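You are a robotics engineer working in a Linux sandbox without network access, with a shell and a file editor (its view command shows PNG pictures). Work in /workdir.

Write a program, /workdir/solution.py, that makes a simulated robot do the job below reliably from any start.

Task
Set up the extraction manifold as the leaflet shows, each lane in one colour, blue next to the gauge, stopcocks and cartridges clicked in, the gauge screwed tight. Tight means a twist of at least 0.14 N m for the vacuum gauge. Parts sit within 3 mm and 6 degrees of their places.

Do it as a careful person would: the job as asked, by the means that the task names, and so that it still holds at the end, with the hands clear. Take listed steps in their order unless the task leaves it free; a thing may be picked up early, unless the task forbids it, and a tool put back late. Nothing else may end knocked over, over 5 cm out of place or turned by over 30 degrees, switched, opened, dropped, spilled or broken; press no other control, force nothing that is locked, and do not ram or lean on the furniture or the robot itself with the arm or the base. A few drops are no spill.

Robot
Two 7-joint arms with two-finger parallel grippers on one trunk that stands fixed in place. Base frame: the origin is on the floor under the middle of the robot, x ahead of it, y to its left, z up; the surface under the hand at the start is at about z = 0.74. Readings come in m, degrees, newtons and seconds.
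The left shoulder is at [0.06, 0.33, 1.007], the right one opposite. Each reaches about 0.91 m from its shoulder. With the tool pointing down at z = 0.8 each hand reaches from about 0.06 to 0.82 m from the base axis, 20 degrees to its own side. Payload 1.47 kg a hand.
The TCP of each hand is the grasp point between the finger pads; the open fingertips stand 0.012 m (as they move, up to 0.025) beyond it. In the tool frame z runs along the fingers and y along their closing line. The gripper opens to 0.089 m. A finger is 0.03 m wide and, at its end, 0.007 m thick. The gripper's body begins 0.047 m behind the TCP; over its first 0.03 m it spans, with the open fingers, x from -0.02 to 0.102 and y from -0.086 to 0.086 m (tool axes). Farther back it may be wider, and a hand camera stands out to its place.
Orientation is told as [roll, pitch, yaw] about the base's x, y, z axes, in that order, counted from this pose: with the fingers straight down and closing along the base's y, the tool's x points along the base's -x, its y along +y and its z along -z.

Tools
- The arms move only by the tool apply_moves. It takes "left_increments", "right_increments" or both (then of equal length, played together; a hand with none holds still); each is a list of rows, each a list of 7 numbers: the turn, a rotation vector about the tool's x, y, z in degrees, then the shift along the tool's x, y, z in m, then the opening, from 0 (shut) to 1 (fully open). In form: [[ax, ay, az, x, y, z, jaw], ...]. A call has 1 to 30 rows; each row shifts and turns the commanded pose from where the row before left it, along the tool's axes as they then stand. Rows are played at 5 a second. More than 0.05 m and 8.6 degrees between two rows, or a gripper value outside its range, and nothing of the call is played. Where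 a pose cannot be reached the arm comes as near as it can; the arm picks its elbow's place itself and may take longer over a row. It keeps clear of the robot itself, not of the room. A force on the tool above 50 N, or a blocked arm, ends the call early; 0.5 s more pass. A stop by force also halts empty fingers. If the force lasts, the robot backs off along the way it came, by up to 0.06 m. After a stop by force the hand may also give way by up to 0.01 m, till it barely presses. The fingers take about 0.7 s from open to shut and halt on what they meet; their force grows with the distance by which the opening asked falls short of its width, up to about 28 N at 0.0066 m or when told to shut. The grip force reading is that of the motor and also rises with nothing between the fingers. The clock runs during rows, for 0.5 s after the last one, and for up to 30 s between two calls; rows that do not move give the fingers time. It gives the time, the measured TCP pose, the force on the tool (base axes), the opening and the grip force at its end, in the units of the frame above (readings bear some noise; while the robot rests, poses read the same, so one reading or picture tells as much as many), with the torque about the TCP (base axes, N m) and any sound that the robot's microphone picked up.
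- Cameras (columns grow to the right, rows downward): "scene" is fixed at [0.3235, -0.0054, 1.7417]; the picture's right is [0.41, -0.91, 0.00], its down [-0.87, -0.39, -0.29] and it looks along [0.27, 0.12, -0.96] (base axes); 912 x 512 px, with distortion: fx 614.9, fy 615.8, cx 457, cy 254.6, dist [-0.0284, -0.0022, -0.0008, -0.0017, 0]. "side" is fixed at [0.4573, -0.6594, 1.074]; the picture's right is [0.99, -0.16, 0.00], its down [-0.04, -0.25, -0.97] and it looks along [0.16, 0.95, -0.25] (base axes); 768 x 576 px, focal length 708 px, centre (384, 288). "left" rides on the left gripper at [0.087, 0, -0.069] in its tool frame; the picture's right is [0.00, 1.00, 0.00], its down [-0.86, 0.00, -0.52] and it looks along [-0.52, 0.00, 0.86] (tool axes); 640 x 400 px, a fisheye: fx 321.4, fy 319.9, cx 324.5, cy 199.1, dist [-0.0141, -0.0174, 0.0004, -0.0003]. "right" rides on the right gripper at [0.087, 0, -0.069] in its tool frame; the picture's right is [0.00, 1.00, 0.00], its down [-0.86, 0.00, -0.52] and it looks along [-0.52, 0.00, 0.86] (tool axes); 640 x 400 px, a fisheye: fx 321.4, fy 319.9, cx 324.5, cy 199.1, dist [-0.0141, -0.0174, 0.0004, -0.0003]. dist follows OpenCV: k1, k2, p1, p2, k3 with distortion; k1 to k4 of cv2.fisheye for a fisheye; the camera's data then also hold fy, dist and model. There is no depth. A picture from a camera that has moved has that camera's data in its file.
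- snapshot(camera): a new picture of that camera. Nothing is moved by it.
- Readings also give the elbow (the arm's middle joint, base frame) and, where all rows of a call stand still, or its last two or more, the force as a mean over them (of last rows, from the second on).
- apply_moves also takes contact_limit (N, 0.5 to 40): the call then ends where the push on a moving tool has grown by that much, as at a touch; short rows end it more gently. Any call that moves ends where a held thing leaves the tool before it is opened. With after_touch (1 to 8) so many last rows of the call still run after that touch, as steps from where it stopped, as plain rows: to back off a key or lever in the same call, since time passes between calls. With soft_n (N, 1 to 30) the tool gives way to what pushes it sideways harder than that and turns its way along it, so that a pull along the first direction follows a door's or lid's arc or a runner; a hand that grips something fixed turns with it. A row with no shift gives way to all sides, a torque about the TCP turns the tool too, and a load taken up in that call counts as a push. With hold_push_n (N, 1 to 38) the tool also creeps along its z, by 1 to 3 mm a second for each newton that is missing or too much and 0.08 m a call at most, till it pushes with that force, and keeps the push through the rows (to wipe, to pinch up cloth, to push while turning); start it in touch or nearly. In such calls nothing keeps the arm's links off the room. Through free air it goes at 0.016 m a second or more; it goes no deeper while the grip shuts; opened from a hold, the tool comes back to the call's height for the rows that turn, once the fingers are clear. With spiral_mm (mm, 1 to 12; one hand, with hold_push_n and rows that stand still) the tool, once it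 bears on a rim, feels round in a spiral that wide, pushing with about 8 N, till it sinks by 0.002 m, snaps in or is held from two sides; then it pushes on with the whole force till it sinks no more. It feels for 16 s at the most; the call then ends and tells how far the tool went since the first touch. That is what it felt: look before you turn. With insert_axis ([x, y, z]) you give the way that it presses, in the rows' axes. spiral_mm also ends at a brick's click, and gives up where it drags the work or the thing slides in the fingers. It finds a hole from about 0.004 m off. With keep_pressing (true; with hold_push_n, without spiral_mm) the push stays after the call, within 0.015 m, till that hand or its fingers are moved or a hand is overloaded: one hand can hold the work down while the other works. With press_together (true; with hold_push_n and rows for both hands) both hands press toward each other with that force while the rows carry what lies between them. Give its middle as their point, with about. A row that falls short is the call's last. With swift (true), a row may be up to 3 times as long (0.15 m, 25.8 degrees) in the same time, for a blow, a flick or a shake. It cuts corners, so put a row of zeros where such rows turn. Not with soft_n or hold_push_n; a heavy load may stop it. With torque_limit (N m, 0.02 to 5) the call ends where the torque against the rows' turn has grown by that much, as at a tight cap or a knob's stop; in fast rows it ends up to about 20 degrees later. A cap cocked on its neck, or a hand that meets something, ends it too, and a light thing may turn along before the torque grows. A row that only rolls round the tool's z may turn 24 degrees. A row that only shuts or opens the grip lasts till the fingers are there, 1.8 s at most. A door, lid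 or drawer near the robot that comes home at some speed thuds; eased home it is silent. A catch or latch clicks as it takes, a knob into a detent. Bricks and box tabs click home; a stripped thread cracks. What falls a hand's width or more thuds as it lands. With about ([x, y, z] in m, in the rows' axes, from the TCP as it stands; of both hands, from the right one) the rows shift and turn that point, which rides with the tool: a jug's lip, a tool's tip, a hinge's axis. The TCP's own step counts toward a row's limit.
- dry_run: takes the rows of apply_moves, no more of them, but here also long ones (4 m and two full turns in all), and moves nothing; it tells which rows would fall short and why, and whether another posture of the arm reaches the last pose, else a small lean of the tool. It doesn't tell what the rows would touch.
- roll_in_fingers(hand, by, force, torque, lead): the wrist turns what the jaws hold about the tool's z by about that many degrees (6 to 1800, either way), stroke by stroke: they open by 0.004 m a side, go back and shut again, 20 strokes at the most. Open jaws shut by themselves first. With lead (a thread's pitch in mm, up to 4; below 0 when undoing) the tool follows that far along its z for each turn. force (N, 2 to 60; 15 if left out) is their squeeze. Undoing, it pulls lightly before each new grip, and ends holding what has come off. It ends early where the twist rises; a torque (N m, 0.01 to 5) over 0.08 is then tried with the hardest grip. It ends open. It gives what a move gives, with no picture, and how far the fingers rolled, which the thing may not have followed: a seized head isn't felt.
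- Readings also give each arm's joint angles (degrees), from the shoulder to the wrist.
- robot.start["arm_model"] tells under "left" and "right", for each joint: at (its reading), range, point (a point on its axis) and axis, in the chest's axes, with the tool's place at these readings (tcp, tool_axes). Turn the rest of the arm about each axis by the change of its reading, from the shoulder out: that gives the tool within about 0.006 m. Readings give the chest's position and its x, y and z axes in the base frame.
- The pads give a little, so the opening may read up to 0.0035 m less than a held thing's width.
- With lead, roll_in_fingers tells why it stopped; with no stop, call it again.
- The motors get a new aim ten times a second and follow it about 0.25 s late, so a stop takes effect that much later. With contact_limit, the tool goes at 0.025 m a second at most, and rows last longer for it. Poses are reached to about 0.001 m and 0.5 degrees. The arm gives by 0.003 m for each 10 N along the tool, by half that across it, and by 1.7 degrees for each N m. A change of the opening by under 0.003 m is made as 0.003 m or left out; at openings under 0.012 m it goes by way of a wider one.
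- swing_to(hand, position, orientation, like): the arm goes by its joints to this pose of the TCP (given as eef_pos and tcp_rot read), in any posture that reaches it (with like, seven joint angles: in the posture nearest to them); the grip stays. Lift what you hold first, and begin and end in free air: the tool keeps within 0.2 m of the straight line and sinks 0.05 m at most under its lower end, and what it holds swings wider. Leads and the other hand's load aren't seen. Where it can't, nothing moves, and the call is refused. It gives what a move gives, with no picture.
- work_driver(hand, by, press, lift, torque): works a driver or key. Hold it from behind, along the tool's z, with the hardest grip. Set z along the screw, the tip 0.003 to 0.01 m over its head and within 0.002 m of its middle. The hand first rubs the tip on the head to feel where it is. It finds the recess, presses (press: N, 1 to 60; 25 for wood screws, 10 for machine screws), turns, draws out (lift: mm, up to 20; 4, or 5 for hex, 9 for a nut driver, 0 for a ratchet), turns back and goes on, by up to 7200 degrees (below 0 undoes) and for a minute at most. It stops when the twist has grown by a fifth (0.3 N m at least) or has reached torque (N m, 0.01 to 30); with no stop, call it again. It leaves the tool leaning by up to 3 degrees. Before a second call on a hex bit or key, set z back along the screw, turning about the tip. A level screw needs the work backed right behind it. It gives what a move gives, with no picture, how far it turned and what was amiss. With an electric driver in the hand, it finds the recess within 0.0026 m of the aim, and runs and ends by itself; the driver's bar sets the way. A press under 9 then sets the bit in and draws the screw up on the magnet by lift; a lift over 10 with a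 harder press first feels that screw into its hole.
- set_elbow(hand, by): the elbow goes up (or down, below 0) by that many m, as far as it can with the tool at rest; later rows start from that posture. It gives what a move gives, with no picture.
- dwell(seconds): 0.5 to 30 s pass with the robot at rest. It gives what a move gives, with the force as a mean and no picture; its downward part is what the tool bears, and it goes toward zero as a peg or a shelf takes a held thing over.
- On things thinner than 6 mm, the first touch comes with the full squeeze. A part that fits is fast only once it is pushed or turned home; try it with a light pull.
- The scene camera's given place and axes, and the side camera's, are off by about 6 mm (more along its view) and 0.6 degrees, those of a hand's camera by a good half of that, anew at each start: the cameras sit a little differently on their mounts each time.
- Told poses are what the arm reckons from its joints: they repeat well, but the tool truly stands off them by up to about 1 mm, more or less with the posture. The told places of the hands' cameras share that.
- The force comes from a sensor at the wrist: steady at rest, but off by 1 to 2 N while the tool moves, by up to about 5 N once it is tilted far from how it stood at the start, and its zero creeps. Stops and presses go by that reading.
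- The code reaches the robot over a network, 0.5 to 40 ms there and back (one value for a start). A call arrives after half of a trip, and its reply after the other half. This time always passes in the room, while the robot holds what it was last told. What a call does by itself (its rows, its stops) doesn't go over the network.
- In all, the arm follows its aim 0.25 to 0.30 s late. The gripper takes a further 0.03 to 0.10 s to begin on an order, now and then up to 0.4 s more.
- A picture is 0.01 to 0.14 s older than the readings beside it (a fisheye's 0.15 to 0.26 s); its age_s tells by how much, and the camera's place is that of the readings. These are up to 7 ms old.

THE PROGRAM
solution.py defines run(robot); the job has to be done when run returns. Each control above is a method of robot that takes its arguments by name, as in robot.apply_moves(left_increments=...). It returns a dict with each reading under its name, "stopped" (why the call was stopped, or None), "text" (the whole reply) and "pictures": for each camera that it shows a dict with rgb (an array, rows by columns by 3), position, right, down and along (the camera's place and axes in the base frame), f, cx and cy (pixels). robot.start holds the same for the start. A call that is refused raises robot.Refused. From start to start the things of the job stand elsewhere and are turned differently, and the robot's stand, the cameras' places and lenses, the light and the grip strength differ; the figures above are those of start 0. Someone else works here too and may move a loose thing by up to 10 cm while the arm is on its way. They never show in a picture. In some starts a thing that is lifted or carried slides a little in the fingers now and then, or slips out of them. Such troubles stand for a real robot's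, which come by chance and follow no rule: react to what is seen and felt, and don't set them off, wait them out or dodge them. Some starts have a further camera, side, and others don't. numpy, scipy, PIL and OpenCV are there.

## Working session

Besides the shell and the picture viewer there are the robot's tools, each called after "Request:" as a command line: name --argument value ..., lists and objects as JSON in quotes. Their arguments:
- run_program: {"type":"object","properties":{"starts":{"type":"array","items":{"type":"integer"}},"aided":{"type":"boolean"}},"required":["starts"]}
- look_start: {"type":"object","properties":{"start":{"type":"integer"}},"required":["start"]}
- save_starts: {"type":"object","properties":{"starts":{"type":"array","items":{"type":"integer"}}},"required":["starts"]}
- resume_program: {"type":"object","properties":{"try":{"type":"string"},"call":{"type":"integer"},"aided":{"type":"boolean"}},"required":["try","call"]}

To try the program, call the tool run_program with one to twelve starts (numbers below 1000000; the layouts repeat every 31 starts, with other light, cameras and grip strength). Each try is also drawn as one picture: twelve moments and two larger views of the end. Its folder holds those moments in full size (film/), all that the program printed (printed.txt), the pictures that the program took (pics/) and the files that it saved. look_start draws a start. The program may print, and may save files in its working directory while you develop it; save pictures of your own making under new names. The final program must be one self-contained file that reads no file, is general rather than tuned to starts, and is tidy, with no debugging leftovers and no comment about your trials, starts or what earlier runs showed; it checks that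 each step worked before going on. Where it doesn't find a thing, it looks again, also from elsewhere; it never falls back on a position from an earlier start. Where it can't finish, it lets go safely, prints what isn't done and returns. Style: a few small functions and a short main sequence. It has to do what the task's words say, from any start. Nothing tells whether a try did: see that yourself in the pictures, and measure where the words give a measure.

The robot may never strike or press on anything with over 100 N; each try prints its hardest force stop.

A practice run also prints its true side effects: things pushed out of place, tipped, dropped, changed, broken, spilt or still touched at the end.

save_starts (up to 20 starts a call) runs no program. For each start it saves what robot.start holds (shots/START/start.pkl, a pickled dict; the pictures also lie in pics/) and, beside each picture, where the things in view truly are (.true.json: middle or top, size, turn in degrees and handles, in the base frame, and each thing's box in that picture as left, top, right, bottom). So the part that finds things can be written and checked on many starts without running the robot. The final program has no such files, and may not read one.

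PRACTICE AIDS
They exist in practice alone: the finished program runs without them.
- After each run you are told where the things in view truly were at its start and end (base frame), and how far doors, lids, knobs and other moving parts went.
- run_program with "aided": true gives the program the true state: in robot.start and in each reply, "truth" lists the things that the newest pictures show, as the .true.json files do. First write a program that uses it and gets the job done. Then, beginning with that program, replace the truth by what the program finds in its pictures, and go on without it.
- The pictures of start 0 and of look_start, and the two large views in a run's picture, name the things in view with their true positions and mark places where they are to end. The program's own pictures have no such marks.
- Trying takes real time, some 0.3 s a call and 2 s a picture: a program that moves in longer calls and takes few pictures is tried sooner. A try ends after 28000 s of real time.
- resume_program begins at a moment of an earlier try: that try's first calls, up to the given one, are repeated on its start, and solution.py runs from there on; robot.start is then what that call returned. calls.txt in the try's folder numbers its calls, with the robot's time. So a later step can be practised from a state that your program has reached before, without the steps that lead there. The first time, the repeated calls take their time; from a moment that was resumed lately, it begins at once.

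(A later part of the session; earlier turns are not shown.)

```bash
cd /workdir && cat src/c_find.py src/d_arm.py
```

```text
# ---------------------------------------------------------------- finding things

def find_by_lanes(view, solids, step):
    """A thing with the four coloured lanes, guessed from each pair of patches that lie the right distance apart."""
    spots = {colour: view.spots(colour, TABLE + max(p[:, 2].mean() for paint, p in solids if paint == colour)) for colour in LANES}
    guesses = []
    for a, b in itertools.combinations(LANES, 2):
        for p, q in itertools.product(spots[a], spots[b]):
            if abs(apart(p, q) / MM - LANES[a] + LANES[b]) < 6:
                guesses.append(flat(*p[:2], TABLE, bearing(p - q)) @ shift(-LANES[a]))
    found = best(match(view, solids, T, 4 * step, step) for T in guesses)
    return swivel(view, solids, found.pose, 3, step) if guesses else found


def find_by_brass(view, solids, step):
    """The tank, guessed from each brass-coloured patch."""
    guesses = [match(view, solids, flat(*p[:2], TABLE, yaw) @ shift(-127), 6 * step, step)
               for p in view.spots('yellow', TABLE + 0.07, 250, 6000) for yaw in range(0, 360, 10)]
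    return best(swivel(view, solids, m.pose, 4, step) for m in sorted(guesses, key=lambda m: -m.score)[:4])


def find_tray(view, step):
    mask = cv2.remap(view.layer('slate'), view.bench, None, cv2.INTER_LINEAR) > 0.5
    mask = cv2.morphologyEx(mask.astype(np.uint8), cv2.MORPH_OPEN, np.ones((5, 5)))
    solids, guesses = shape('tray'), []
    for outline in cv2.findContours(mask, cv2.RETR_EXTERNAL, cv2.CHAIN_APPROX_SIMPLE)[0]:
        middle, (a, b), yaw = cv2.minAreaRect(outline)
        if a * b > 4500:
            T = flat(*CORNER + np.multiply(middle, 1.5 * MM), TABLE, yaw + 90 * (b > a))
            guesses.append(swivel(view, solids, match(view, solids, T, 0.03, step).pose, 4, step))
    return best(guesses)


def find_backdrop(view, things):
    """A cautious relief of whatever large thing stands at the back of the bench, such as the leaflet."""
    for thing in things:
        view.erase('paper', moved(thing.pose, thing.solids))
    mask = view.from_above(['paper'], CORNER, Relief.SIZE, TABLE, Relief.CELL)[0] > 0.5
    mask = cv2.morphologyEx(mask.astype(np.uint8), cv2.MORPH_CLOSE, np.ones((7, 7)))
    mask = cv2.morphologyEx(mask, cv2.MORPH_OPEN, np.ones((25, 25)))
    mask[:, :int(0.4 / Relief.CELL)] = 0
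    mask = cv2.morphologyEx(mask, cv2.MORPH_CLOSE, np.ones((61, 61)))
    return TABLE - 0.004 + np.minimum(2.4 * Relief.CELL * np.cumsum(mask, 1, np.float32), 0.35)


def level_under(point, supports):
    """The height of the surface below a point: the bench, or the top of one of the supports."""
    for support in supports:
        slab = support.solids[0][1]
        if np.all(np.abs(carry(inv(support.pose), point)[:2]) < slab[:, :2].max(0)):
            return support.pose[2, 3] + slab[:, 2].max()
    return TABLE


def laid(kind, floor):
    """The pose of a part that lies along x."""
    return pose([0, 0, floor + KINDS[kind].width / 2 * MM]) @ turn('y', 88 if kind == 'cartridge' else 90)


def stances(kind, floor):
    """The ways in which a part may rest on a level, as poses over the origin, and how likely each is."""
    odds = (0.85 if floor == TRAY_TOP else 1) * (0.85 if kind == 'tube' else 1)
    ways = [(turn('z', yaw) @ laid(kind, floor), odds) for yaw in range(0, 360, 30)]
    if floor == TRAY_TOP:
        ways.append((pose([0, 0, TABLE + KINDS[kind].stowed * MM]), 1))
    if kind == 'cartridge' and floor == TABLE:
        ways.append((pose([0, 0, floor + 6 * MM]), 0.9 * odds))  # on its nozzle
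    return ways


def find_part(view, colour, spot, supports, step):
    """The part and the stance that explain a coloured patch best."""
    around = np.array([[0, 0, 0], [0.02, 0, 0], [-0.02, 0, 0], [0, 0.02, 0], [0, -0.02, 0]])
    floors = {round(level_under(view.onto(spot, z) + d, supports), 3) for z in (0.75, 0.8, 0.86) for d in around}
    guesses = []
    for kind, floor in itertools.product(PARTS, floors):
        for stance, odds in stances(kind, floor):
            part = Thing(kind, colour, stance)
            T = pose(view.onto(spot, part.middle[2]) - part.middle) @ stance
            if abs(level_under(T[:3, 3], supports) - floor) < 0.03:
                part.score, part.pose, weight = match(view, part.solids, T, 10 * MM, 1.5 * step, floor)
                if abs(level_under(part.middle, supports) - floor) < 0.002:
                    guesses.append((weight * odds, part, floor, odds))
    guesses.sort(key=lambda guess: -guess[0])
    finer = []
    for _, part, floor, odds in [g for kind in PARTS for g in [g for g in guesses if g[1].kind == kind][:4]]:
        found = (swivel(view, part.solids, part.pose, 10, step, floor) if part.lying
                 else match(view, part.solids, part.pose, 3 * step, step, floor))
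        finer.append((found.weight * odds, replace(part, pose=found.pose, score=found.score * odds)))
    return max(finer, key=lambda guess: guess[0], default=(0, Thing('tube')))[1]


def shaded(solids):
    return [('body', points) for _, points in solids]


def find_handle(view, stopcock, under=(), floor=0.0):
    """Where a stopcock's handle points. If it stands, brightness tells that best: colour fades next to the white."""
    def weight(twist):
        solids = moved(stopcock.pose, replace(stopcock, twist=twist).solids + list(under))
        if not stopcock.lying:
            (_, knob), (_, lever) = moved(stopcock.pose @ turn('z', twist), HANDLE)
            solids = shaded(s for s in solids if s[0] in LANES) + [('flank', knob), ('flank', lever), ('lit', lever[1::2])]
        return match(view, solids, np.eye(4), 1.2 * MM, 0.3 * MM, floor).weight

    if stopcock.lying:
        return max((80, 180, 280), key=weight)
    weights = [weight(twist) for twist in range(0, 360, 10)]
    k = np.argmax(weights)
    return 10 * (k + summit(np.roll(weights, 1 - k)[:3]))


def find_parts(view, spots, supports, step):
    """The small parts at coloured spots. Each one found is taken out of the picture, so that those it touches show."""
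    parts = []
    for colour in LANES:
        tried = []
        while fresh := [p for p in spots(colour) if all(apart(p, q) > 3 * MM for q in tried)]:
            tried.append(fresh[0])
            part = find_part(view, colour, fresh[0], supports, step)
            if part.score > 0.4:
                if part.kind == 'stopcock' and step < MM:
                    floor = level_under(part.middle, supports)
                    part.twist = find_handle(view, part, floor=floor)
                    score, part.pose, _ = match(view, part.solids, part.pose, 1.2 * MM, 0.3 * MM, floor)
                    part.score = max(part.score, score)
                parts.append(part)
                view.erase(colour, moved(part.pose, part.solids))
    return parts


# ---------------------------------------------------------------- the arms

OPEN, RELEASE = 0.089, 0.007  # the widest opening; how far the fingers open to let go
DOWN = turn('y', 180)
LINKS = [(0, 0, 0), (0, 0, 0), (0.0525, 0, 0.293), (-0.0775, 0, 0.3426), (0, 0, 0), (-0.076, 0, 0.097), (0, 0, 0.1497)]
CAMERA = pose([0.087, 0, -0.069], np.array([[0, 1, 0], [-0.8557, 0, -0.5175], [-0.5175, 0, 0.8557]]).T)
FINGER = [((-15, 15), (0, 7), (-12, 0)), ((-15, 15), (0, 12.5), (-38, -12)), ((-10, 10), (0, 20), (-46, -38)),
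          ((-7, 7), (0, 31), (-52, -46)), ((-7, 7), (0, 41), (-58, -52)), ((-7, 7), (0, 50), (-72, -58))]
PALM = [((-21, 30), (-54, 54), (-77, -46)), ((-41, 41), (-55, 55), (-120, -77)), ((-61, -33), (-30, 30), (-124, -77)),
        ((30, 115), (-17, 17), (-104, -55)), ((-48, 48), (-48, 48), (-260, -120))]


def shoulder(side):
    return np.array([0.06, 0.33 * side, 1.007])


def fingertip(gap):
    """How far the fingertips stand beyond the TCP at an opening."""
    return np.interp(gap, [0, 0.013, 0.027, 0.044, 0.067, 0.089], [0.0247, 0.0254, 0.0256, 0.024, 0.020, 0.0128])


def shell(xs, ys, zs, spacing):
    """Points all over the faces of a box given in mm."""
    ticks = [np.linspace(a, b, int(abs(b - a) / spacing) + 2) for a, b in (xs, ys, zs)]
    points = np.stack(np.meshgrid(*ticks), -1).reshape(-1, 3)
    return MM * points[np.any((points == points.min(0)) | (points == points.max(0)), axis=1)]


def outline(thing):
    """Points all over a thing, in its own frame."""
    return np.vstack([shell(*np.array([points.min(0), points.max(0)]).T / MM, 10) for _, points in thing.solids])


@functools.cache
def hand_points(gap):
    finger = np.vstack([shell(*part, 7) for part in FINGER]) + [0, gap / 2, fingertip(gap)]
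    return np.vstack([finger, finger * [1, -1, 1], *(shell(*part, 16) for part in PALM)])


def forward(side, joints):
    """The tool's pose for each row of joint angles."""
    R, p = np.eye(3), shoulder(side)
    for axis, angle, link in zip('zyzyzyz', joints.T, LINKS):
        R = R @ rotation(axis, -side * angle if axis == 'z' else angle)
        p = p + R @ link
    return pose(p, R * [-1, -1, 1])


def zyz(R):
    return np.degrees([np.arctan2(R[:, 1, 2], R[:, 0, 2]), np.arccos(np.clip(R[:, 2, 2], -1, 1)),
                       np.arctan2(R[:, 2, 1], -R[:, 2, 0])])


def inverse(side, tools, flare):
    """Joint angles for tool poses, with the elbow swung out by so many degrees, and the strain of each posture."""
    z = tools[:, :3, 2]
    wrist = target = tools[:, :3, 3] - 0.2467 * z - shoulder(side)
    for _ in range(12):
        d = norm(wrist, axis=-1)
        bend = np.arccos(np.clip((d * d - 0.2977 ** 2 - 0.3513 ** 2) / (2 * 0.2977 * 0.3513), -1, 1))
        lean = np.arccos(wrist[:, 2] / d) - np.arctan2(0.3513 * np.sin(bend), 0.2977 + 0.3513 * np.cos(bend))
        upper = (Rotation.from_rotvec(-side * flare * wrist / d[:, None], degrees=True).as_matrix()
                 @ rotation('z', bearing(wrist)) @ rotation('y', np.degrees(lean) - 10.16))
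        fore = upper @ rotation('y', np.degrees(bend) + 22.91)
        offset = fore[:, :, 2] - z * np.sum(fore[:, :, 2] * z, -1, keepdims=True)
        miss = target - 0.076 * offset / (norm(offset, axis=-1, keepdims=True) + 1e-9) - wrist
        wrist = wrist + 0.7 * miss
    q = np.stack([*zyz(upper), np.degrees(bend) + 22.91, *zyz(fore.transpose(0, 2, 1) @ tools[:, :3, :3] * [-1, -1, 1])], -1)
    q[:, :3] = np.where(np.abs(q[:, 2:3]) > 90, wrap(q[:, :3] * [1, -1, 1] + [180, 0, 180]), q[:, :3])
    q[:, ::2] *= -side
    room = (apart(wrist + shoulder(side), shoulder(-side)) - 0.245) / (3 * MM)  # from the other arm
    spare = np.min([q[:, 3] - 38, 165 - q[:, 3], q[:, 5] - 14, 150 - q[:, 5], 168 - np.abs(q[:, ::2]).max(-1), room], 0)
    strain = flare / 15 + np.abs(q[:, 2]) / 60 + np.maximum(15 - spare, 0) / 5
    return q, np.where((spare > 0) & (norm(miss, axis=-1) < 2 * MM), strain, np.inf)


def posture(side, tools):
    """The easiest joint angles for each tool pose, and their strain; that is infinite for a pose out of reach."""
    joints, strains = zip(*(inverse(side, tools, flare) for flare in (0, 30, 60)))
    pick = np.argmin(strains, 0), np.arange(len(tools))
    return np.array(joints)[pick], np.array(strains)[pick]


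class Arm:
    def __init__(self, robot, name):
        self.robot, self.name, self.side = robot, name, 1 if name == 'left' else -1
        self.reply, self.mount, self.gap = robot.start, CAMERA, OPEN
        self.load = None  # the thing held, with its pose in the tool's frame
        self.taken = None  # the plan by which it was gripped
        self.heard = ''
        self.shunned = []  # the joint angles of postures that led to trouble

    def read(self, what):
        return np.array(self.reply[f'{self.name}_{what}'])

    @property
    def tool(self):
        roll, pitch, yaw = self.read('tcp_rot')
        return pose(self.read('eef_pos')) @ turn('z', yaw) @ turn('y', pitch) @ turn('x', roll) @ DOWN

    @property
    def points(self):
        """Points all over the hand and what it holds, in the tool's frame."""
        hand = hand_points(round(max(self.gap, float(self.read('grip_width'))), 3))
        return np.vstack([hand, carry(self.load.pose, outline(self.load))]) if self.load else hand

    def call(self, control, **arguments):
        """Runs one of the robot's controls. Returns why it stopped early, if it did."""
        try:
            self.reply = getattr(self.robot, control)(**arguments)
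        except self.robot.Refused as refusal:
            raise Trouble(f'the {self.name} arm refused a move: {refusal}') from None
        self.heard += ''.join(line for line in self.reply['text'].splitlines() if 'heard' in line)
        if self.load and self.gap == 0 and self.read('grip_width') < 0.004:
            lost, self.load = self.load, None
            raise Trouble(f'{lost} slipped out of the fingers')
        return self.reply['stopped']

    def play(self, rows, **options):
        rows = [[*map(float, row), min(float(self.gap) / OPEN, 1)] for row in rows]
        for first in range(0, len(rows), 30):
            if stopped := self.call('apply_moves', **{f'{self.name}_increments': rows[first:first + 30]}, **options):
                return stopped

    def rest(self, rows=2, **options):
        return self.play(np.zeros((rows, 6)), **options)

    def grip(self, gap):
        self.gap = gap
        self.rest(3)
        return float(self.read('grip_width'))

    def move(self, goal, step=0.02, **options):
        """Moves the tool in a straight line."""
        way = inv(self.tool) @ goal
        swing = Rotation.from_matrix(way[:3, :3]).as_rotvec(degrees=True)
        count = int(max(norm(way[:3, 3]) / step, norm(swing) / 8)) + 1
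        slides = Rotation.from_rotvec(-np.outer(np.arange(count), swing) / count, degrees=True).apply(way[:3, 3] / count)
        return self.play([[*swing / count, *slide] for slide in slides] + [np.zeros(6)], **options)

    def swing(self, joints, goal):
        """Goes to a pose by the joints."""
        R = goal[:3, :3] @ DOWN[:3, :3]
        yaw = bearing(R[:, 0]) if abs(R[2, 0]) < 0.9999 else bearing(R[:, 1]) - 90
        R = rotation('z', -yaw) @ R
        angles = np.degrees([np.arctan2(-R[1, 2], R[1, 1]), np.arctan2(-R[2, 0], R[0, 0])]).tolist() + [float(wrap(yaw))]
        if stopped := self.call('swing_to', hand=self.name, position=goal[:3, 3].tolist(), orientation=angles, like=joints.tolist()):
            raise Trouble(f'the {self.name} arm was stopped on its way: {stopped}')

    def look(self):
        self.rest()
        return View(self.robot.snapshot(camera=self.name)['pictures'][self.name], self.tool @ self.mount)
```

```bash
cd /workdir && cat src/e_plan.py src/f_bench.py
```

```text
# ---------------------------------------------------------------- planning

Plan = namedtuple('Plan', 'tool width gap cost')  # where the hand grips, what width it meets, how wide it opens
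REGRASP = 25  # the cost of putting a part down to grip it anew


class Relief:
    """The heights of all that stands on the bench."""
    CELL, SIZE = 1.5 * MM, (600, 860)

    def __init__(self, backdrop, things):
        heights = np.zeros_like(backdrop)
        solids = [points for thing in things for _, points in moved(thing.pose, thing.solids)]
        for points in sorted(solids, key=lambda points: points[:, 2].max()):
            hull = cv2.convexHull(np.int32((points[:, :2] - CORNER) / self.CELL * 16))
            cv2.fillConvexPoly(heights, hull, points[:, 2].max(), cv2.LINE_8, 4)
        self.grown = {0: np.maximum(heights, backdrop)}

    def above(self, points, margin=0):
        """How far points lie over the relief, once that is widened by a margin (mm)."""
        if margin not in self.grown:
            disc = cv2.getStructuringElement(cv2.MORPH_ELLIPSE, (2 * round(margin * MM / self.CELL) + 1,) * 2)
            self.grown[margin] = cv2.dilate(self.grown[0], disc)
        col, row = (np.clip((points[..., k] - CORNER[k]) / self.CELL + 0.5, 0, self.SIZE[k] - 1).astype(int) for k in (0, 1))
        return points[..., 2] - self.grown[margin][row, col]

    def clearance(self, poses, points, margin):
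        """For each pose, the least height over the relief of the points that ride with it."""
        batches = np.array_split(poses, len(poses) // 200 + 1)
        return np.hstack([self.above(points @ T[:, :3, :3].transpose(0, 2, 1) + T[:, None, :3, 3], margin).min(1) for T in batches])

    def lifted(self, tools, points, least=0.0):
        """The tool poses, raised until the points are well clear, also of any small part that was overlooked."""
        lowest = (tools[:, 2, :3] @ points.T).min(1) + tools[:, 2, 3]
        return shift(z=np.maximum(0.02 - self.clearance(tools, points, 12), TABLE + 0.08 - lowest).clip(least) / MM) @ tools

    def hides(self, point, tools):
        """Whether something stands between a point and the hand's camera."""
        eyes = (tools @ CAMERA)[:, None, :3, 3]
        return self.above(point + np.linspace(0.05, 0.6, 20)[:, None] * (eyes - point)).min(1) < 0


def aimed(point, heading, tilt=0):
    """A tool at a point, fingers down, its camera toward the heading; a tilt raises the camera's side."""
    return pose(point) @ turn('z', np.add(heading, 180)) @ DOWN @ turn('y', tilt)


def grid(*axes):
    return [a.ravel() for a in np.meshgrid(*axes)]


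def effort(arm, tools, gaps, relief):
    """How awkward it is to come down to each tool pose; infinite if out of reach, or if the hand would touch."""
    cost, gaps = np.full(len(tools), np.inf), np.broadcast_to(np.round(gaps, 3), len(tools))
    level = np.abs(tools[:, 2, 1]) < 0.1
    if level.any():
        cost[level] = (posture(arm.side, tools[level])[1] + posture(arm.side, shift(z=90) @ tools[level])[1]) / 2
    for gap in set(gaps[np.isfinite(cost)]):
        for margin, penalty in ((1.5, np.inf), (3, 2), (6, 1)):
            these = np.isfinite(cost) & (gaps == gap)
            cost[these] += np.where(relief.clearance(tools[these], hand_points(gap), margin) < MM, penalty, 0)
    return cost


def detour(arm, tools, then=None):
    """A cost for the way that the joints have to go, and for postures like those that led to trouble."""
    joints = posture(arm.side, tools)[0]
    cost = np.abs(joints - (arm.read('joint angles') if then is None else then)).max(-1) / 90
    return cost + sum(6 * (np.abs(joints - shunned).max(-1) < 30) for shunned in arm.shunned)


def legs(side, start, end):
    """The stops into which a swing by the joints is cut so that each leg keeps near its straight line."""
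    way = forward(side, np.linspace(start, end, 21))[:, :3, 3]
    if norm(way - np.linspace(way[0], way[-1], 21), axis=-1).max() < 0.12 and way[:, 2].min() > way[[0, -1], 2].min() - 0.03:
        return [end]
    return legs(side, start, (start + end) / 2) + legs(side, (start + end) / 2, end)


def travel(arm, goal, relief):
    """Swings the arm to a pose in free air, by a way that clears the relief."""
    start, ((end,), (strain,)) = arm.read('joint angles'), posture(arm.side, goal[None])
    if np.isinf(strain):
        raise Trouble(f'a place is out of the {arm.name} arm\'s reach')
    for lift, lead in itertools.product((0, 3, 6, 10, 15, 22, 30), (0.5, 0.2, 0)):
        stops = [start + share * (end - start) - [0, lift, 0, 0, 0, 0, 0] for share in sorted({lead, 1 - lead}) if lift]
        pairs = list(itertools.pairwise([start, *stops, end]))
        way = forward(arm.side, np.vstack([np.linspace(a, b, 40) for a, b in pairs]))
        clearance = relief.clearance(way, arm.points, 8)
        if clearance.min() > min(0.012, clearance[0] - MM):
            *stops, _ = [stop for a, b in pairs for stop in legs(arm.side, a, b)]
            arm.shunned.append(end)
            for stop in stops:
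                arm.swing(stop, forward(arm.side, stop[None])[0])
            arm.swing(end, goal)
            return arm.shunned.pop()
    arm.shunned.append(end)
    raise Trouble(f'the {arm.name} arm finds no free way')


def rise(arm, relief):
    """Draws the hand straight up until it and its load are clear."""
    arm.move(relief.lifted(arm.tool[None], arm.points, 0.02)[0], step=0.015)


def hold_point(thing):
    """The point of a thing that the pads centre on, and how far they reach below it."""
    kind = KINDS[thing.kind]
    if thing.lying:
        return thing.at(kind.waist), (kind.width / 2 - 2 * (thing.middle[2] > TRAY_TOP)) * MM
    return thing.at(kind.top - 8), 8 * MM


def grasps(thing, exact):
    """Ways to grip a thing from above; the exact ones leave no doubt about how it then sits in the fingers."""
    point, below = hold_point(thing)
    gripped = thing.solids[-1:] if thing.kind in ('rack', 'lid') else thing.solids
    body = np.vstack([points for _, points in moved(thing.pose, gripped)])
    along = bearing(thing.pose[:3, 2]) if thing.lying else bearing(thing.pose[:3, 0]) + (thing.twist or 0)
    for angle, tilt, slide in itertools.product(range(0, 360, 15), range(-30, 61, 10), (0, -10, 10)):
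        skew = abs(wrap(2 * angle)) / 2
        cost, true = abs(tilt) / 10 + abs(slide) / 4, True
        if thing.lying:
            true = skew == 0 and abs(tilt) <= (0 if thing.kind == 'stopcock' else 20) and not slide
            cost += 4 if skew == 90 else np.inf if skew > 45 else skew / 10 + 3 * (thing.kind == 'stopcock' and tilt != 0)
        elif thing.kind == 'stopcock':
            true, cost = skew <= 15, cost + (0 if skew <= 15 else skew / 10)
        elif thing.kind in ('rack', 'lid'):
            cost += (90 - skew) / 15 + 3 * abs(slide)
        elif thing.kind == 'gauge':
            true = not (tilt or slide)
        across = turn('z', along + angle)[:3, 1]
        span = (body - point) @ across
        sin, cos = np.sin(np.radians(abs(tilt))), np.cos(np.radians(tilt))
        x = slide * MM - np.sign(tilt) * max(0.015 - below / (2 * sin + 1e-9), 0)
        depth = (below - (0.015 + np.sign(tilt) * x) * sin) / cos
        if abs(x) < 0.012 and depth > 0 and (true or not exact) and np.isfinite(cost):
            width = KINDS[thing.kind].width * MM if thing.lying and 0 < skew < 90 else np.ptp(span)  # the grip turns it straight
            middle = point + across * (span.min() + span.max()) / 2
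            tool = aimed(middle, along + angle, tilt) @ pose([-x, 0, depth - fingertip(width)])
            yield Plan(tool, width, min(np.ptp(span) + 0.012, OPEN), cost)
            yield Plan(tool, width, min(np.ptp(span) + 0.006, OPEN), cost + 1.5)


def choose_grasp(arm, thing, goals, relief, exact):
    """The easiest grasp with which the arm can also put the thing at one of its goals."""
    tools, widths, gaps, costs = map(np.array, zip(*grasps(thing, exact)))
    costs += effort(arm, tools, gaps, relief) + detour(arm, tools) + 3 * relief.hides(thing.middle, shift(z=70) @ tools)
    plan = Plan(None, None, None, np.inf)
    for k in np.argsort(costs)[:120]:
        if costs[k] >= plan.cost:
            break
        closing = np.arange(widths[k], gaps[k], 0.008).round(3)
        if all(relief.clearance(tools[k:k + 1], hand_points(gap), 0) > 0 for gap in closing):
            total = costs[k] + placing(arm, inv(tools[k]) @ thing.pose, widths[k], goals, relief)[1]
            plan = min(plan, Plan(tools[k], widths[k], gaps[k], total), key=lambda option: option.cost)
    return plan


def placing(arm, held, width, goals, relief):
    """The easiest tool pose with which a held thing is at one of its goals (poses and costs), and its cost."""
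    poses, costs = goals
    tools = poses @ inv(held)
    costs = costs + effort(arm, tools, width + RELEASE, relief) + detour(arm, tools) / 2
    return tools[np.argmin(costs)], costs.min()


def free_spot(relief, arms, near, radius):
    """A free place on the bench, with room for the hand, in easy reach of the arms, above all of the first."""
    x, y = grid(np.arange(0.34, 0.75, 0.015), np.arange(-0.45, 0.58, 0.015))
    spots = np.stack([x, y, np.full_like(x, TABLE)], -1)
    cost = apart(spots, near)
    for weight, height, reach in ((10, 0, radius), (1, 55, 115)):
        disc = np.vstack([rod(None, height, height, r)[1][:24] for r in np.arange(reach, 0, -12)])
        cost += weight * (relief.clearance(pose(spots), disc, 9) < 0)
    for weight, arm in zip((3, 1.5), arms):
        cost += weight * np.maximum(np.abs(apart(spots, shoulder(arm.side)) - 0.53) - 0.1, 0)
    return spots[np.argmin(cost)]


# ---------------------------------------------------------------- what is known of the bench

def seat(kind, colour=None):
    """Where a thing belongs, in the tank's frame."""
    return shift(137 if kind == 'gauge' else LANES.get(colour, 0), 0, KINDS[kind].seat)


def seated(kind, colour=None):
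    return moved(seat(kind, colour), shape(kind, colour))


def lanes_of(kind):
    return [(ring if kind == 'rack' else port)(colour) for colour in LANES]


class Bench:
    def __init__(self, robot):
        self.robot, self.left, self.right = robot, Arm(robot, 'left'), Arm(robot, 'right')
        self.tank = self.tray = self.scene = None
        self.loose, self.fitted = [], []  # the poses of fitted things are in the tank's frame
        self.backdrop = np.full(Relief.SIZE[::-1], TABLE - 0.004, np.float32)
        self.scene_error, self.tray_drawn = np.zeros(3), np.zeros(3)
        self.fumbled = None  # the name of the thing that the last grip did not get

    def has(self, kind, colour=None):
        return any((thing.kind, thing.colour) == (kind, colour) for thing in self.fitted)

    def known(self, kind, colour=None):
        return max((t for t in self.loose if (t.kind, t.colour) == (kind, colour)), key=lambda t: t.score, default=None)

    def manifold(self):
        return [self.tank] + [replace(t, pose=self.tank.pose @ t.pose) for t in self.fitted] if self.tank else []

    def supports(self):
        return [self.tray] + [t for t in self.manifold() if t.kind == 'lid']

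    def relief(self, without=()):
        things = [t for t in (self.tray, *self.loose) if t and t not in without]
        return Relief(self.backdrop, things + ([] if self.tank in without else self.manifold()))

    def stack(self, colour):
        """The solids that show in one lane of the manifold, in the tank's frame."""
        base, kinds = ('lid', PARTS[1:]) if self.has('lid') else ('rack', PARTS[:1])
        solids = moved(seat(base), (port if base == 'lid' else ring)(colour))
        return solids + [solid for kind in kinds if self.has(kind, colour) for solid in seated(kind, colour)]

    def marks(self, kind):
        """The marks by which the seat for a kind of thing is measured."""
        if not self.has('rack'):
            return [[foot] for foot in FEET] + [BRASS]
        if kind in PARTS:
            return [self.stack(colour) for colour in LANES if not self.has(kind, colour)]
        return [self.stack(colour) for colour in LANES] + [BRASS] * 2

    def hands(self, first):
        """The arms whose cameras have been measured, the given one first."""
        return sorted((arm for arm in (self.left, self.right) if arm.mount is not CAMERA), key=lambda arm: arm is not first)

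    def park(self, arm):
        goal = aimed([0.33, 0.66 * arm.side, 1.0], 0)
        if apart(arm.tool[:3, 3], goal[:3, 3]) > 0.02:
            travel(arm, goal, self.relief())

    def use(self, arm):
        self.park(self.right if arm is self.left else self.left)
        return arm

    def survey(self):
        """Parks the arms and finds everything anew, roughly, in the scene picture."""
        self.park(self.left)
        self.park(self.right)
        picture = self.robot.snapshot(camera='scene')['pictures']['scene']
        axes = np.array([picture['right'], picture['down'], picture['along']]).T
        view = self.scene = View(picture, pose(picture['position'] - self.scene_error, axes))
        tank, tray = self.spot(view, 'tank'), find_tray(view, 2 * MM)
        if min(tank.score, tray.score) < 0.3:
            raise Trouble('the tank or the tray is not to be seen')
        self.tank, self.tray, self.loose = Thing('tank', None, tank.pose), Thing('tray', None, tray.pose), []
        for kind in ('rack', 'lid', 'gauge'):
            if not self.has(kind) and kind not in [arm.load.kind for arm in (self.left, self.right) if arm.load]:
                found = self.spot(view, kind)
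                self.loose += [Thing(kind, None, found.pose, found.score)] * int(found.score > 0.4)
        self.backdrop = find_backdrop(view, [self.tray, *self.loose, *self.manifold()])
        self.observe(view, self.tray.middle, 0.36, 1.2 * MM)
        log('survey', *[f'{t}@{t.middle.round(3)}' for t in self.loose], f'tank {tank.score:.2f} tray {tray.score:.2f}', check=self.tank)  #dev

    def spot(self, view, kind, step=1.5 * MM):
        """Finds one of the large things in the scene picture."""
        if kind == 'gauge':
            found = match(view, shape(kind), pose([*self.tray.pose[:2, 3], TRAY_TOP]), 0.13, step)
            return match(view, shape(kind), found.pose, 3 * MM, step)
        if kind != 'tank':
            return find_by_lanes(view, shape(kind), step)
        if not self.has('rack'):
            return find_by_brass(view, BRASS + FEET, step)
        solids = [solid for colour in LANES for solid in self.stack(colour)]
        solids += seated('gauge') if self.has('gauge') else BRASS
        return best([find_by_lanes(view, solids, step), swivel(view, solids, self.tank.pose, 3, step)]
                    + [find_by_brass(view, solids, step) for _ in range(not self.has('lid'))])

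    def observe(self, view, centre, radius, step=0.7 * MM):
        """Updates the tray and the small parts near a place from a picture. Returns the parts seen."""
        tray = swivel(view, self.tray.solids, self.tray.pose, 2, 1.5 * MM)
        if tray.score > 0.35:
            self.tray.pose = tray.pose
        for thing in self.manifold() + [t for t in self.loose if t.kind not in PARTS]:
            for colour in LANES:
                view.erase(colour, [solid for solid in moved(thing.pose, thing.solids) if solid[0] == colour])
        largest = 6000 if level_under(centre, self.supports()) > 0.8 else 1700  # on the lid a part is close to the camera
        backdrop, centre = Relief(self.backdrop, []), view.onto(centre, TRAY_TOP + 0.01)

        def spots(colour):
            return [p for p in view.spots(colour, centre[2], most=largest) if apart(p, centre) < radius and backdrop.above(p) > -0.03]

        seen = find_parts(view, spots, self.supports(), step)
        for part in seen:
            part.score *= 1 if step < MM else 0.5
        self.loose = [old for old in self.loose if not any(same_patch(view, old, new) for new in seen)] + seen
        return seen

    def look_at(self, arm, point, ahead=0, height=90, headings=np.arange(0, 360, 15), costs=0, then=None):
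        """Takes a picture with the point so many mm ahead of the tool toward the camera, and below it."""
        relief = self.relief()
        heading, tilt = grid(headings, [-20, -10, 0, 10, 20, 30, 40])
        tools = relief.lifted(aimed(point, heading, tilt) @ shift(-ahead, 0, -height), arm.points)
        cost = posture(arm.side, tools)[1] + detour(arm, tools, then) + np.abs(tilt) / 7 + np.resize(costs, len(tools))
        cost += 20 * norm(tools[:, :3, 3] - point, axis=-1) + 4 * relief.hides(point + [0, 0, 0.01], tools)
        travel(arm, tools[np.argmin(cost)], relief)
        return arm.look()

    def calibrate(self, arm, T):
        """Measures how the hand's camera sits, from three sides of the rack. Returns the rack's pose."""
        centre = carry(T, [0, 0, 0.04])
        outward = bearing(centre - shoulder(arm.side))
        views = [self.look_at(arm, centre, 0, 115, outward + angle + np.array([-15, 0, 15])) for angle in (-100, 0, 100)]
        mount = np.eye(4)
        for reach in (0.025, 0.005):
            seen = [s for view in views for s in sightings(View(view.picture, view.camera @ mount), lanes_of('rack'), T, reach)]
            T, change, agreeing = adjust(seen, T, 0.2 * MM, 1)
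            mount = mount @ change
            log('calibrate', arm.name, agreeing, len(seen), mount[:3, 3] / MM, Rotation.from_matrix(mount[:3, :3]).as_rotvec(degrees=True), check=('rack', T))  #dev
        if agreeing < max(8, len(seen) - 1):
            raise Trouble(f'the {arm.name} camera does not see the rack clearly')
        arm.mount = arm.mount @ mount
        return T

    def measure(self, arm, kind=None, then=None):
        """Measures where the manifold stands, by the marks for a kind of thing. Returns the picture."""
        marks = self.marks(kind)
        for _ in range(3):
            T = self.tank.pose
            middle = np.mean([points.mean(0) for mark in marks for _, points in mark], 0)
            point = carry(T, [middle[0] / 2, 0, 0.12 if self.has('lid') else 0.06])
            angles = np.array([-120, -105, -90, -75, -60, 60, 75, 90, 105, 120])
            view = self.look_at(arm, point, 50, 70, bearing(T[:3, 0]) + angles, np.abs(np.abs(angles) - 90) / 10, then)
            seen = sightings(view, marks, T, 0.02)
            T, _, agreeing = adjust(seen, T)
            log('measure', kind, agreeing, len(seen), len(marks), (inv(self.tank.pose) @ T)[:3, 3] / MM, check=('tank', T))  #dev
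            if agreeing > len(marks) / 2:
                self.tank.pose = flat(*T[:2, 3], TABLE, bearing(T[:3, 0]))
                return view
            self.survey()
        raise Trouble('the manifold is not to be seen clearly')

    def inspect(self, arm, thing, facing=(-90, 90)):
        """Looks at a thing's seat from a side, and notes whether it is there. Returns the picture and its pose, if so."""
        place = replace(thing, pose=seat(thing.kind, thing.colour))
        self.fitted = [t for t in self.fitted if (t.kind, t.colour) != (thing.kind, thing.colour)]
        bare = self.stack(thing.colour) if thing.colour else []
        self.fitted.append(place)
        angle, side = grid(np.arange(-30, 31, 15), facing)
        top = carry(self.tank.pose, place.at(KINDS[thing.kind].top - 12))
        view = self.look_at(arm, top, 0, 65, bearing(self.tank.pose[:3, 0]) + side + angle, np.abs(angle) / 15)
        paint = shaded if thing.kind == 'stopcock' else list
        there, empty = (match(view, paint(solids), self.tank.pose, 0.012, 0.6 * MM) if solids else Match(0, None, 0)
                        for solids in (bare + seated(thing.kind, thing.colour), bare))
        log('inspect', thing, there.score, there.weight, empty.score, empty.weight, (there.pose - self.tank.pose)[:3, 3] / MM, check=replace(place, pose=there.pose @ place.pose))  #dev
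        if there.score > 0.4 and there.weight > empty.weight:
            self.tank.pose = there.pose
            return view
        self.fitted.pop()

    def sweep(self, arm):
        """Looks over the tray from both its ends, and at each part seen only roughly."""
        for end in (-1, 1):
            point = carry(self.tray.pose, [0.05 * end, 0, 0.04])
            self.observe(self.look_at(arm, point, -10, 150), point, 0.17)
        for part in [t for t in self.loose if t.kind in PARTS and t.score < 0.45]:
            if part in self.loose and self.known(part.kind, part.colour).score < 0.45:
                self.loose.remove(part)
                self.observe(self.look_at(arm, part.middle), part.middle, 0.06)

    def find(self, arm, kind, colour):
        """Where a loose thing is. If that isn't known, it is looked for from several places."""
        if not self.known(kind, colour):
            self.survey()
        if not self.known(kind, colour) and kind in PARTS:
            self.sweep(arm)
            corners = [carry(self.tray.pose, [x, y, 0.04]) for x in (-0.06, 0.06) for y in (-0.06, 0.06)]
            for point in self.scene.spots(colour, TRAY_TOP, 8) + corners:
                point[2] = max(point[2], level_under(point, self.supports()))
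                in_reach = Relief(self.backdrop, []).above(point) > 0 and apart(point, shoulder(arm.side)) < 0.9
                if in_reach and not self.known(kind, colour):
                    self.observe(self.look_at(arm, point), point, 0.1)
        if not self.known(kind, colour):
            raise Trouble(f'{Thing(kind, colour)} is not to be found')
        return self.known(kind, colour)

    def confirm(self, view, thing):
        """The thing as a close picture shows it, or None if it isn't there."""
        self.loose.remove(thing)
        if thing.kind in PARTS:
            seen = [t for t in self.observe(view, thing.middle, 0.07) if (t.kind, t.colour) == (thing.kind, thing.colour)]
            return max(seen, key=lambda t: t.score, default=None)
        if thing.kind == 'gauge':
            score, T, _ = match(view, thing.solids, match(view, thing.solids, thing.pose, 0.03, MM).pose, 2 * MM, 0.4 * MM)
        else:
            marks = lanes_of(thing.kind)
            T, _, agreeing = adjust(sightings(view, marks, thing.pose, 0.025), thing.pose)
            score, T = (agreeing > 2) * 1.0, flat(*T[:2, 3], TABLE, bearing(T[:3, 0]))
        if score > 0.5:
            self.loose.append(replace(thing, pose=T, score=score))
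            return self.loose[-1]


def same_patch(view, old, new):
    """Whether two sightings of one colour lie at the same spot of a picture."""
    return old.colour == new.colour and apart(view.onto(old.middle, new.middle[2]), new.middle) < 0.014
```

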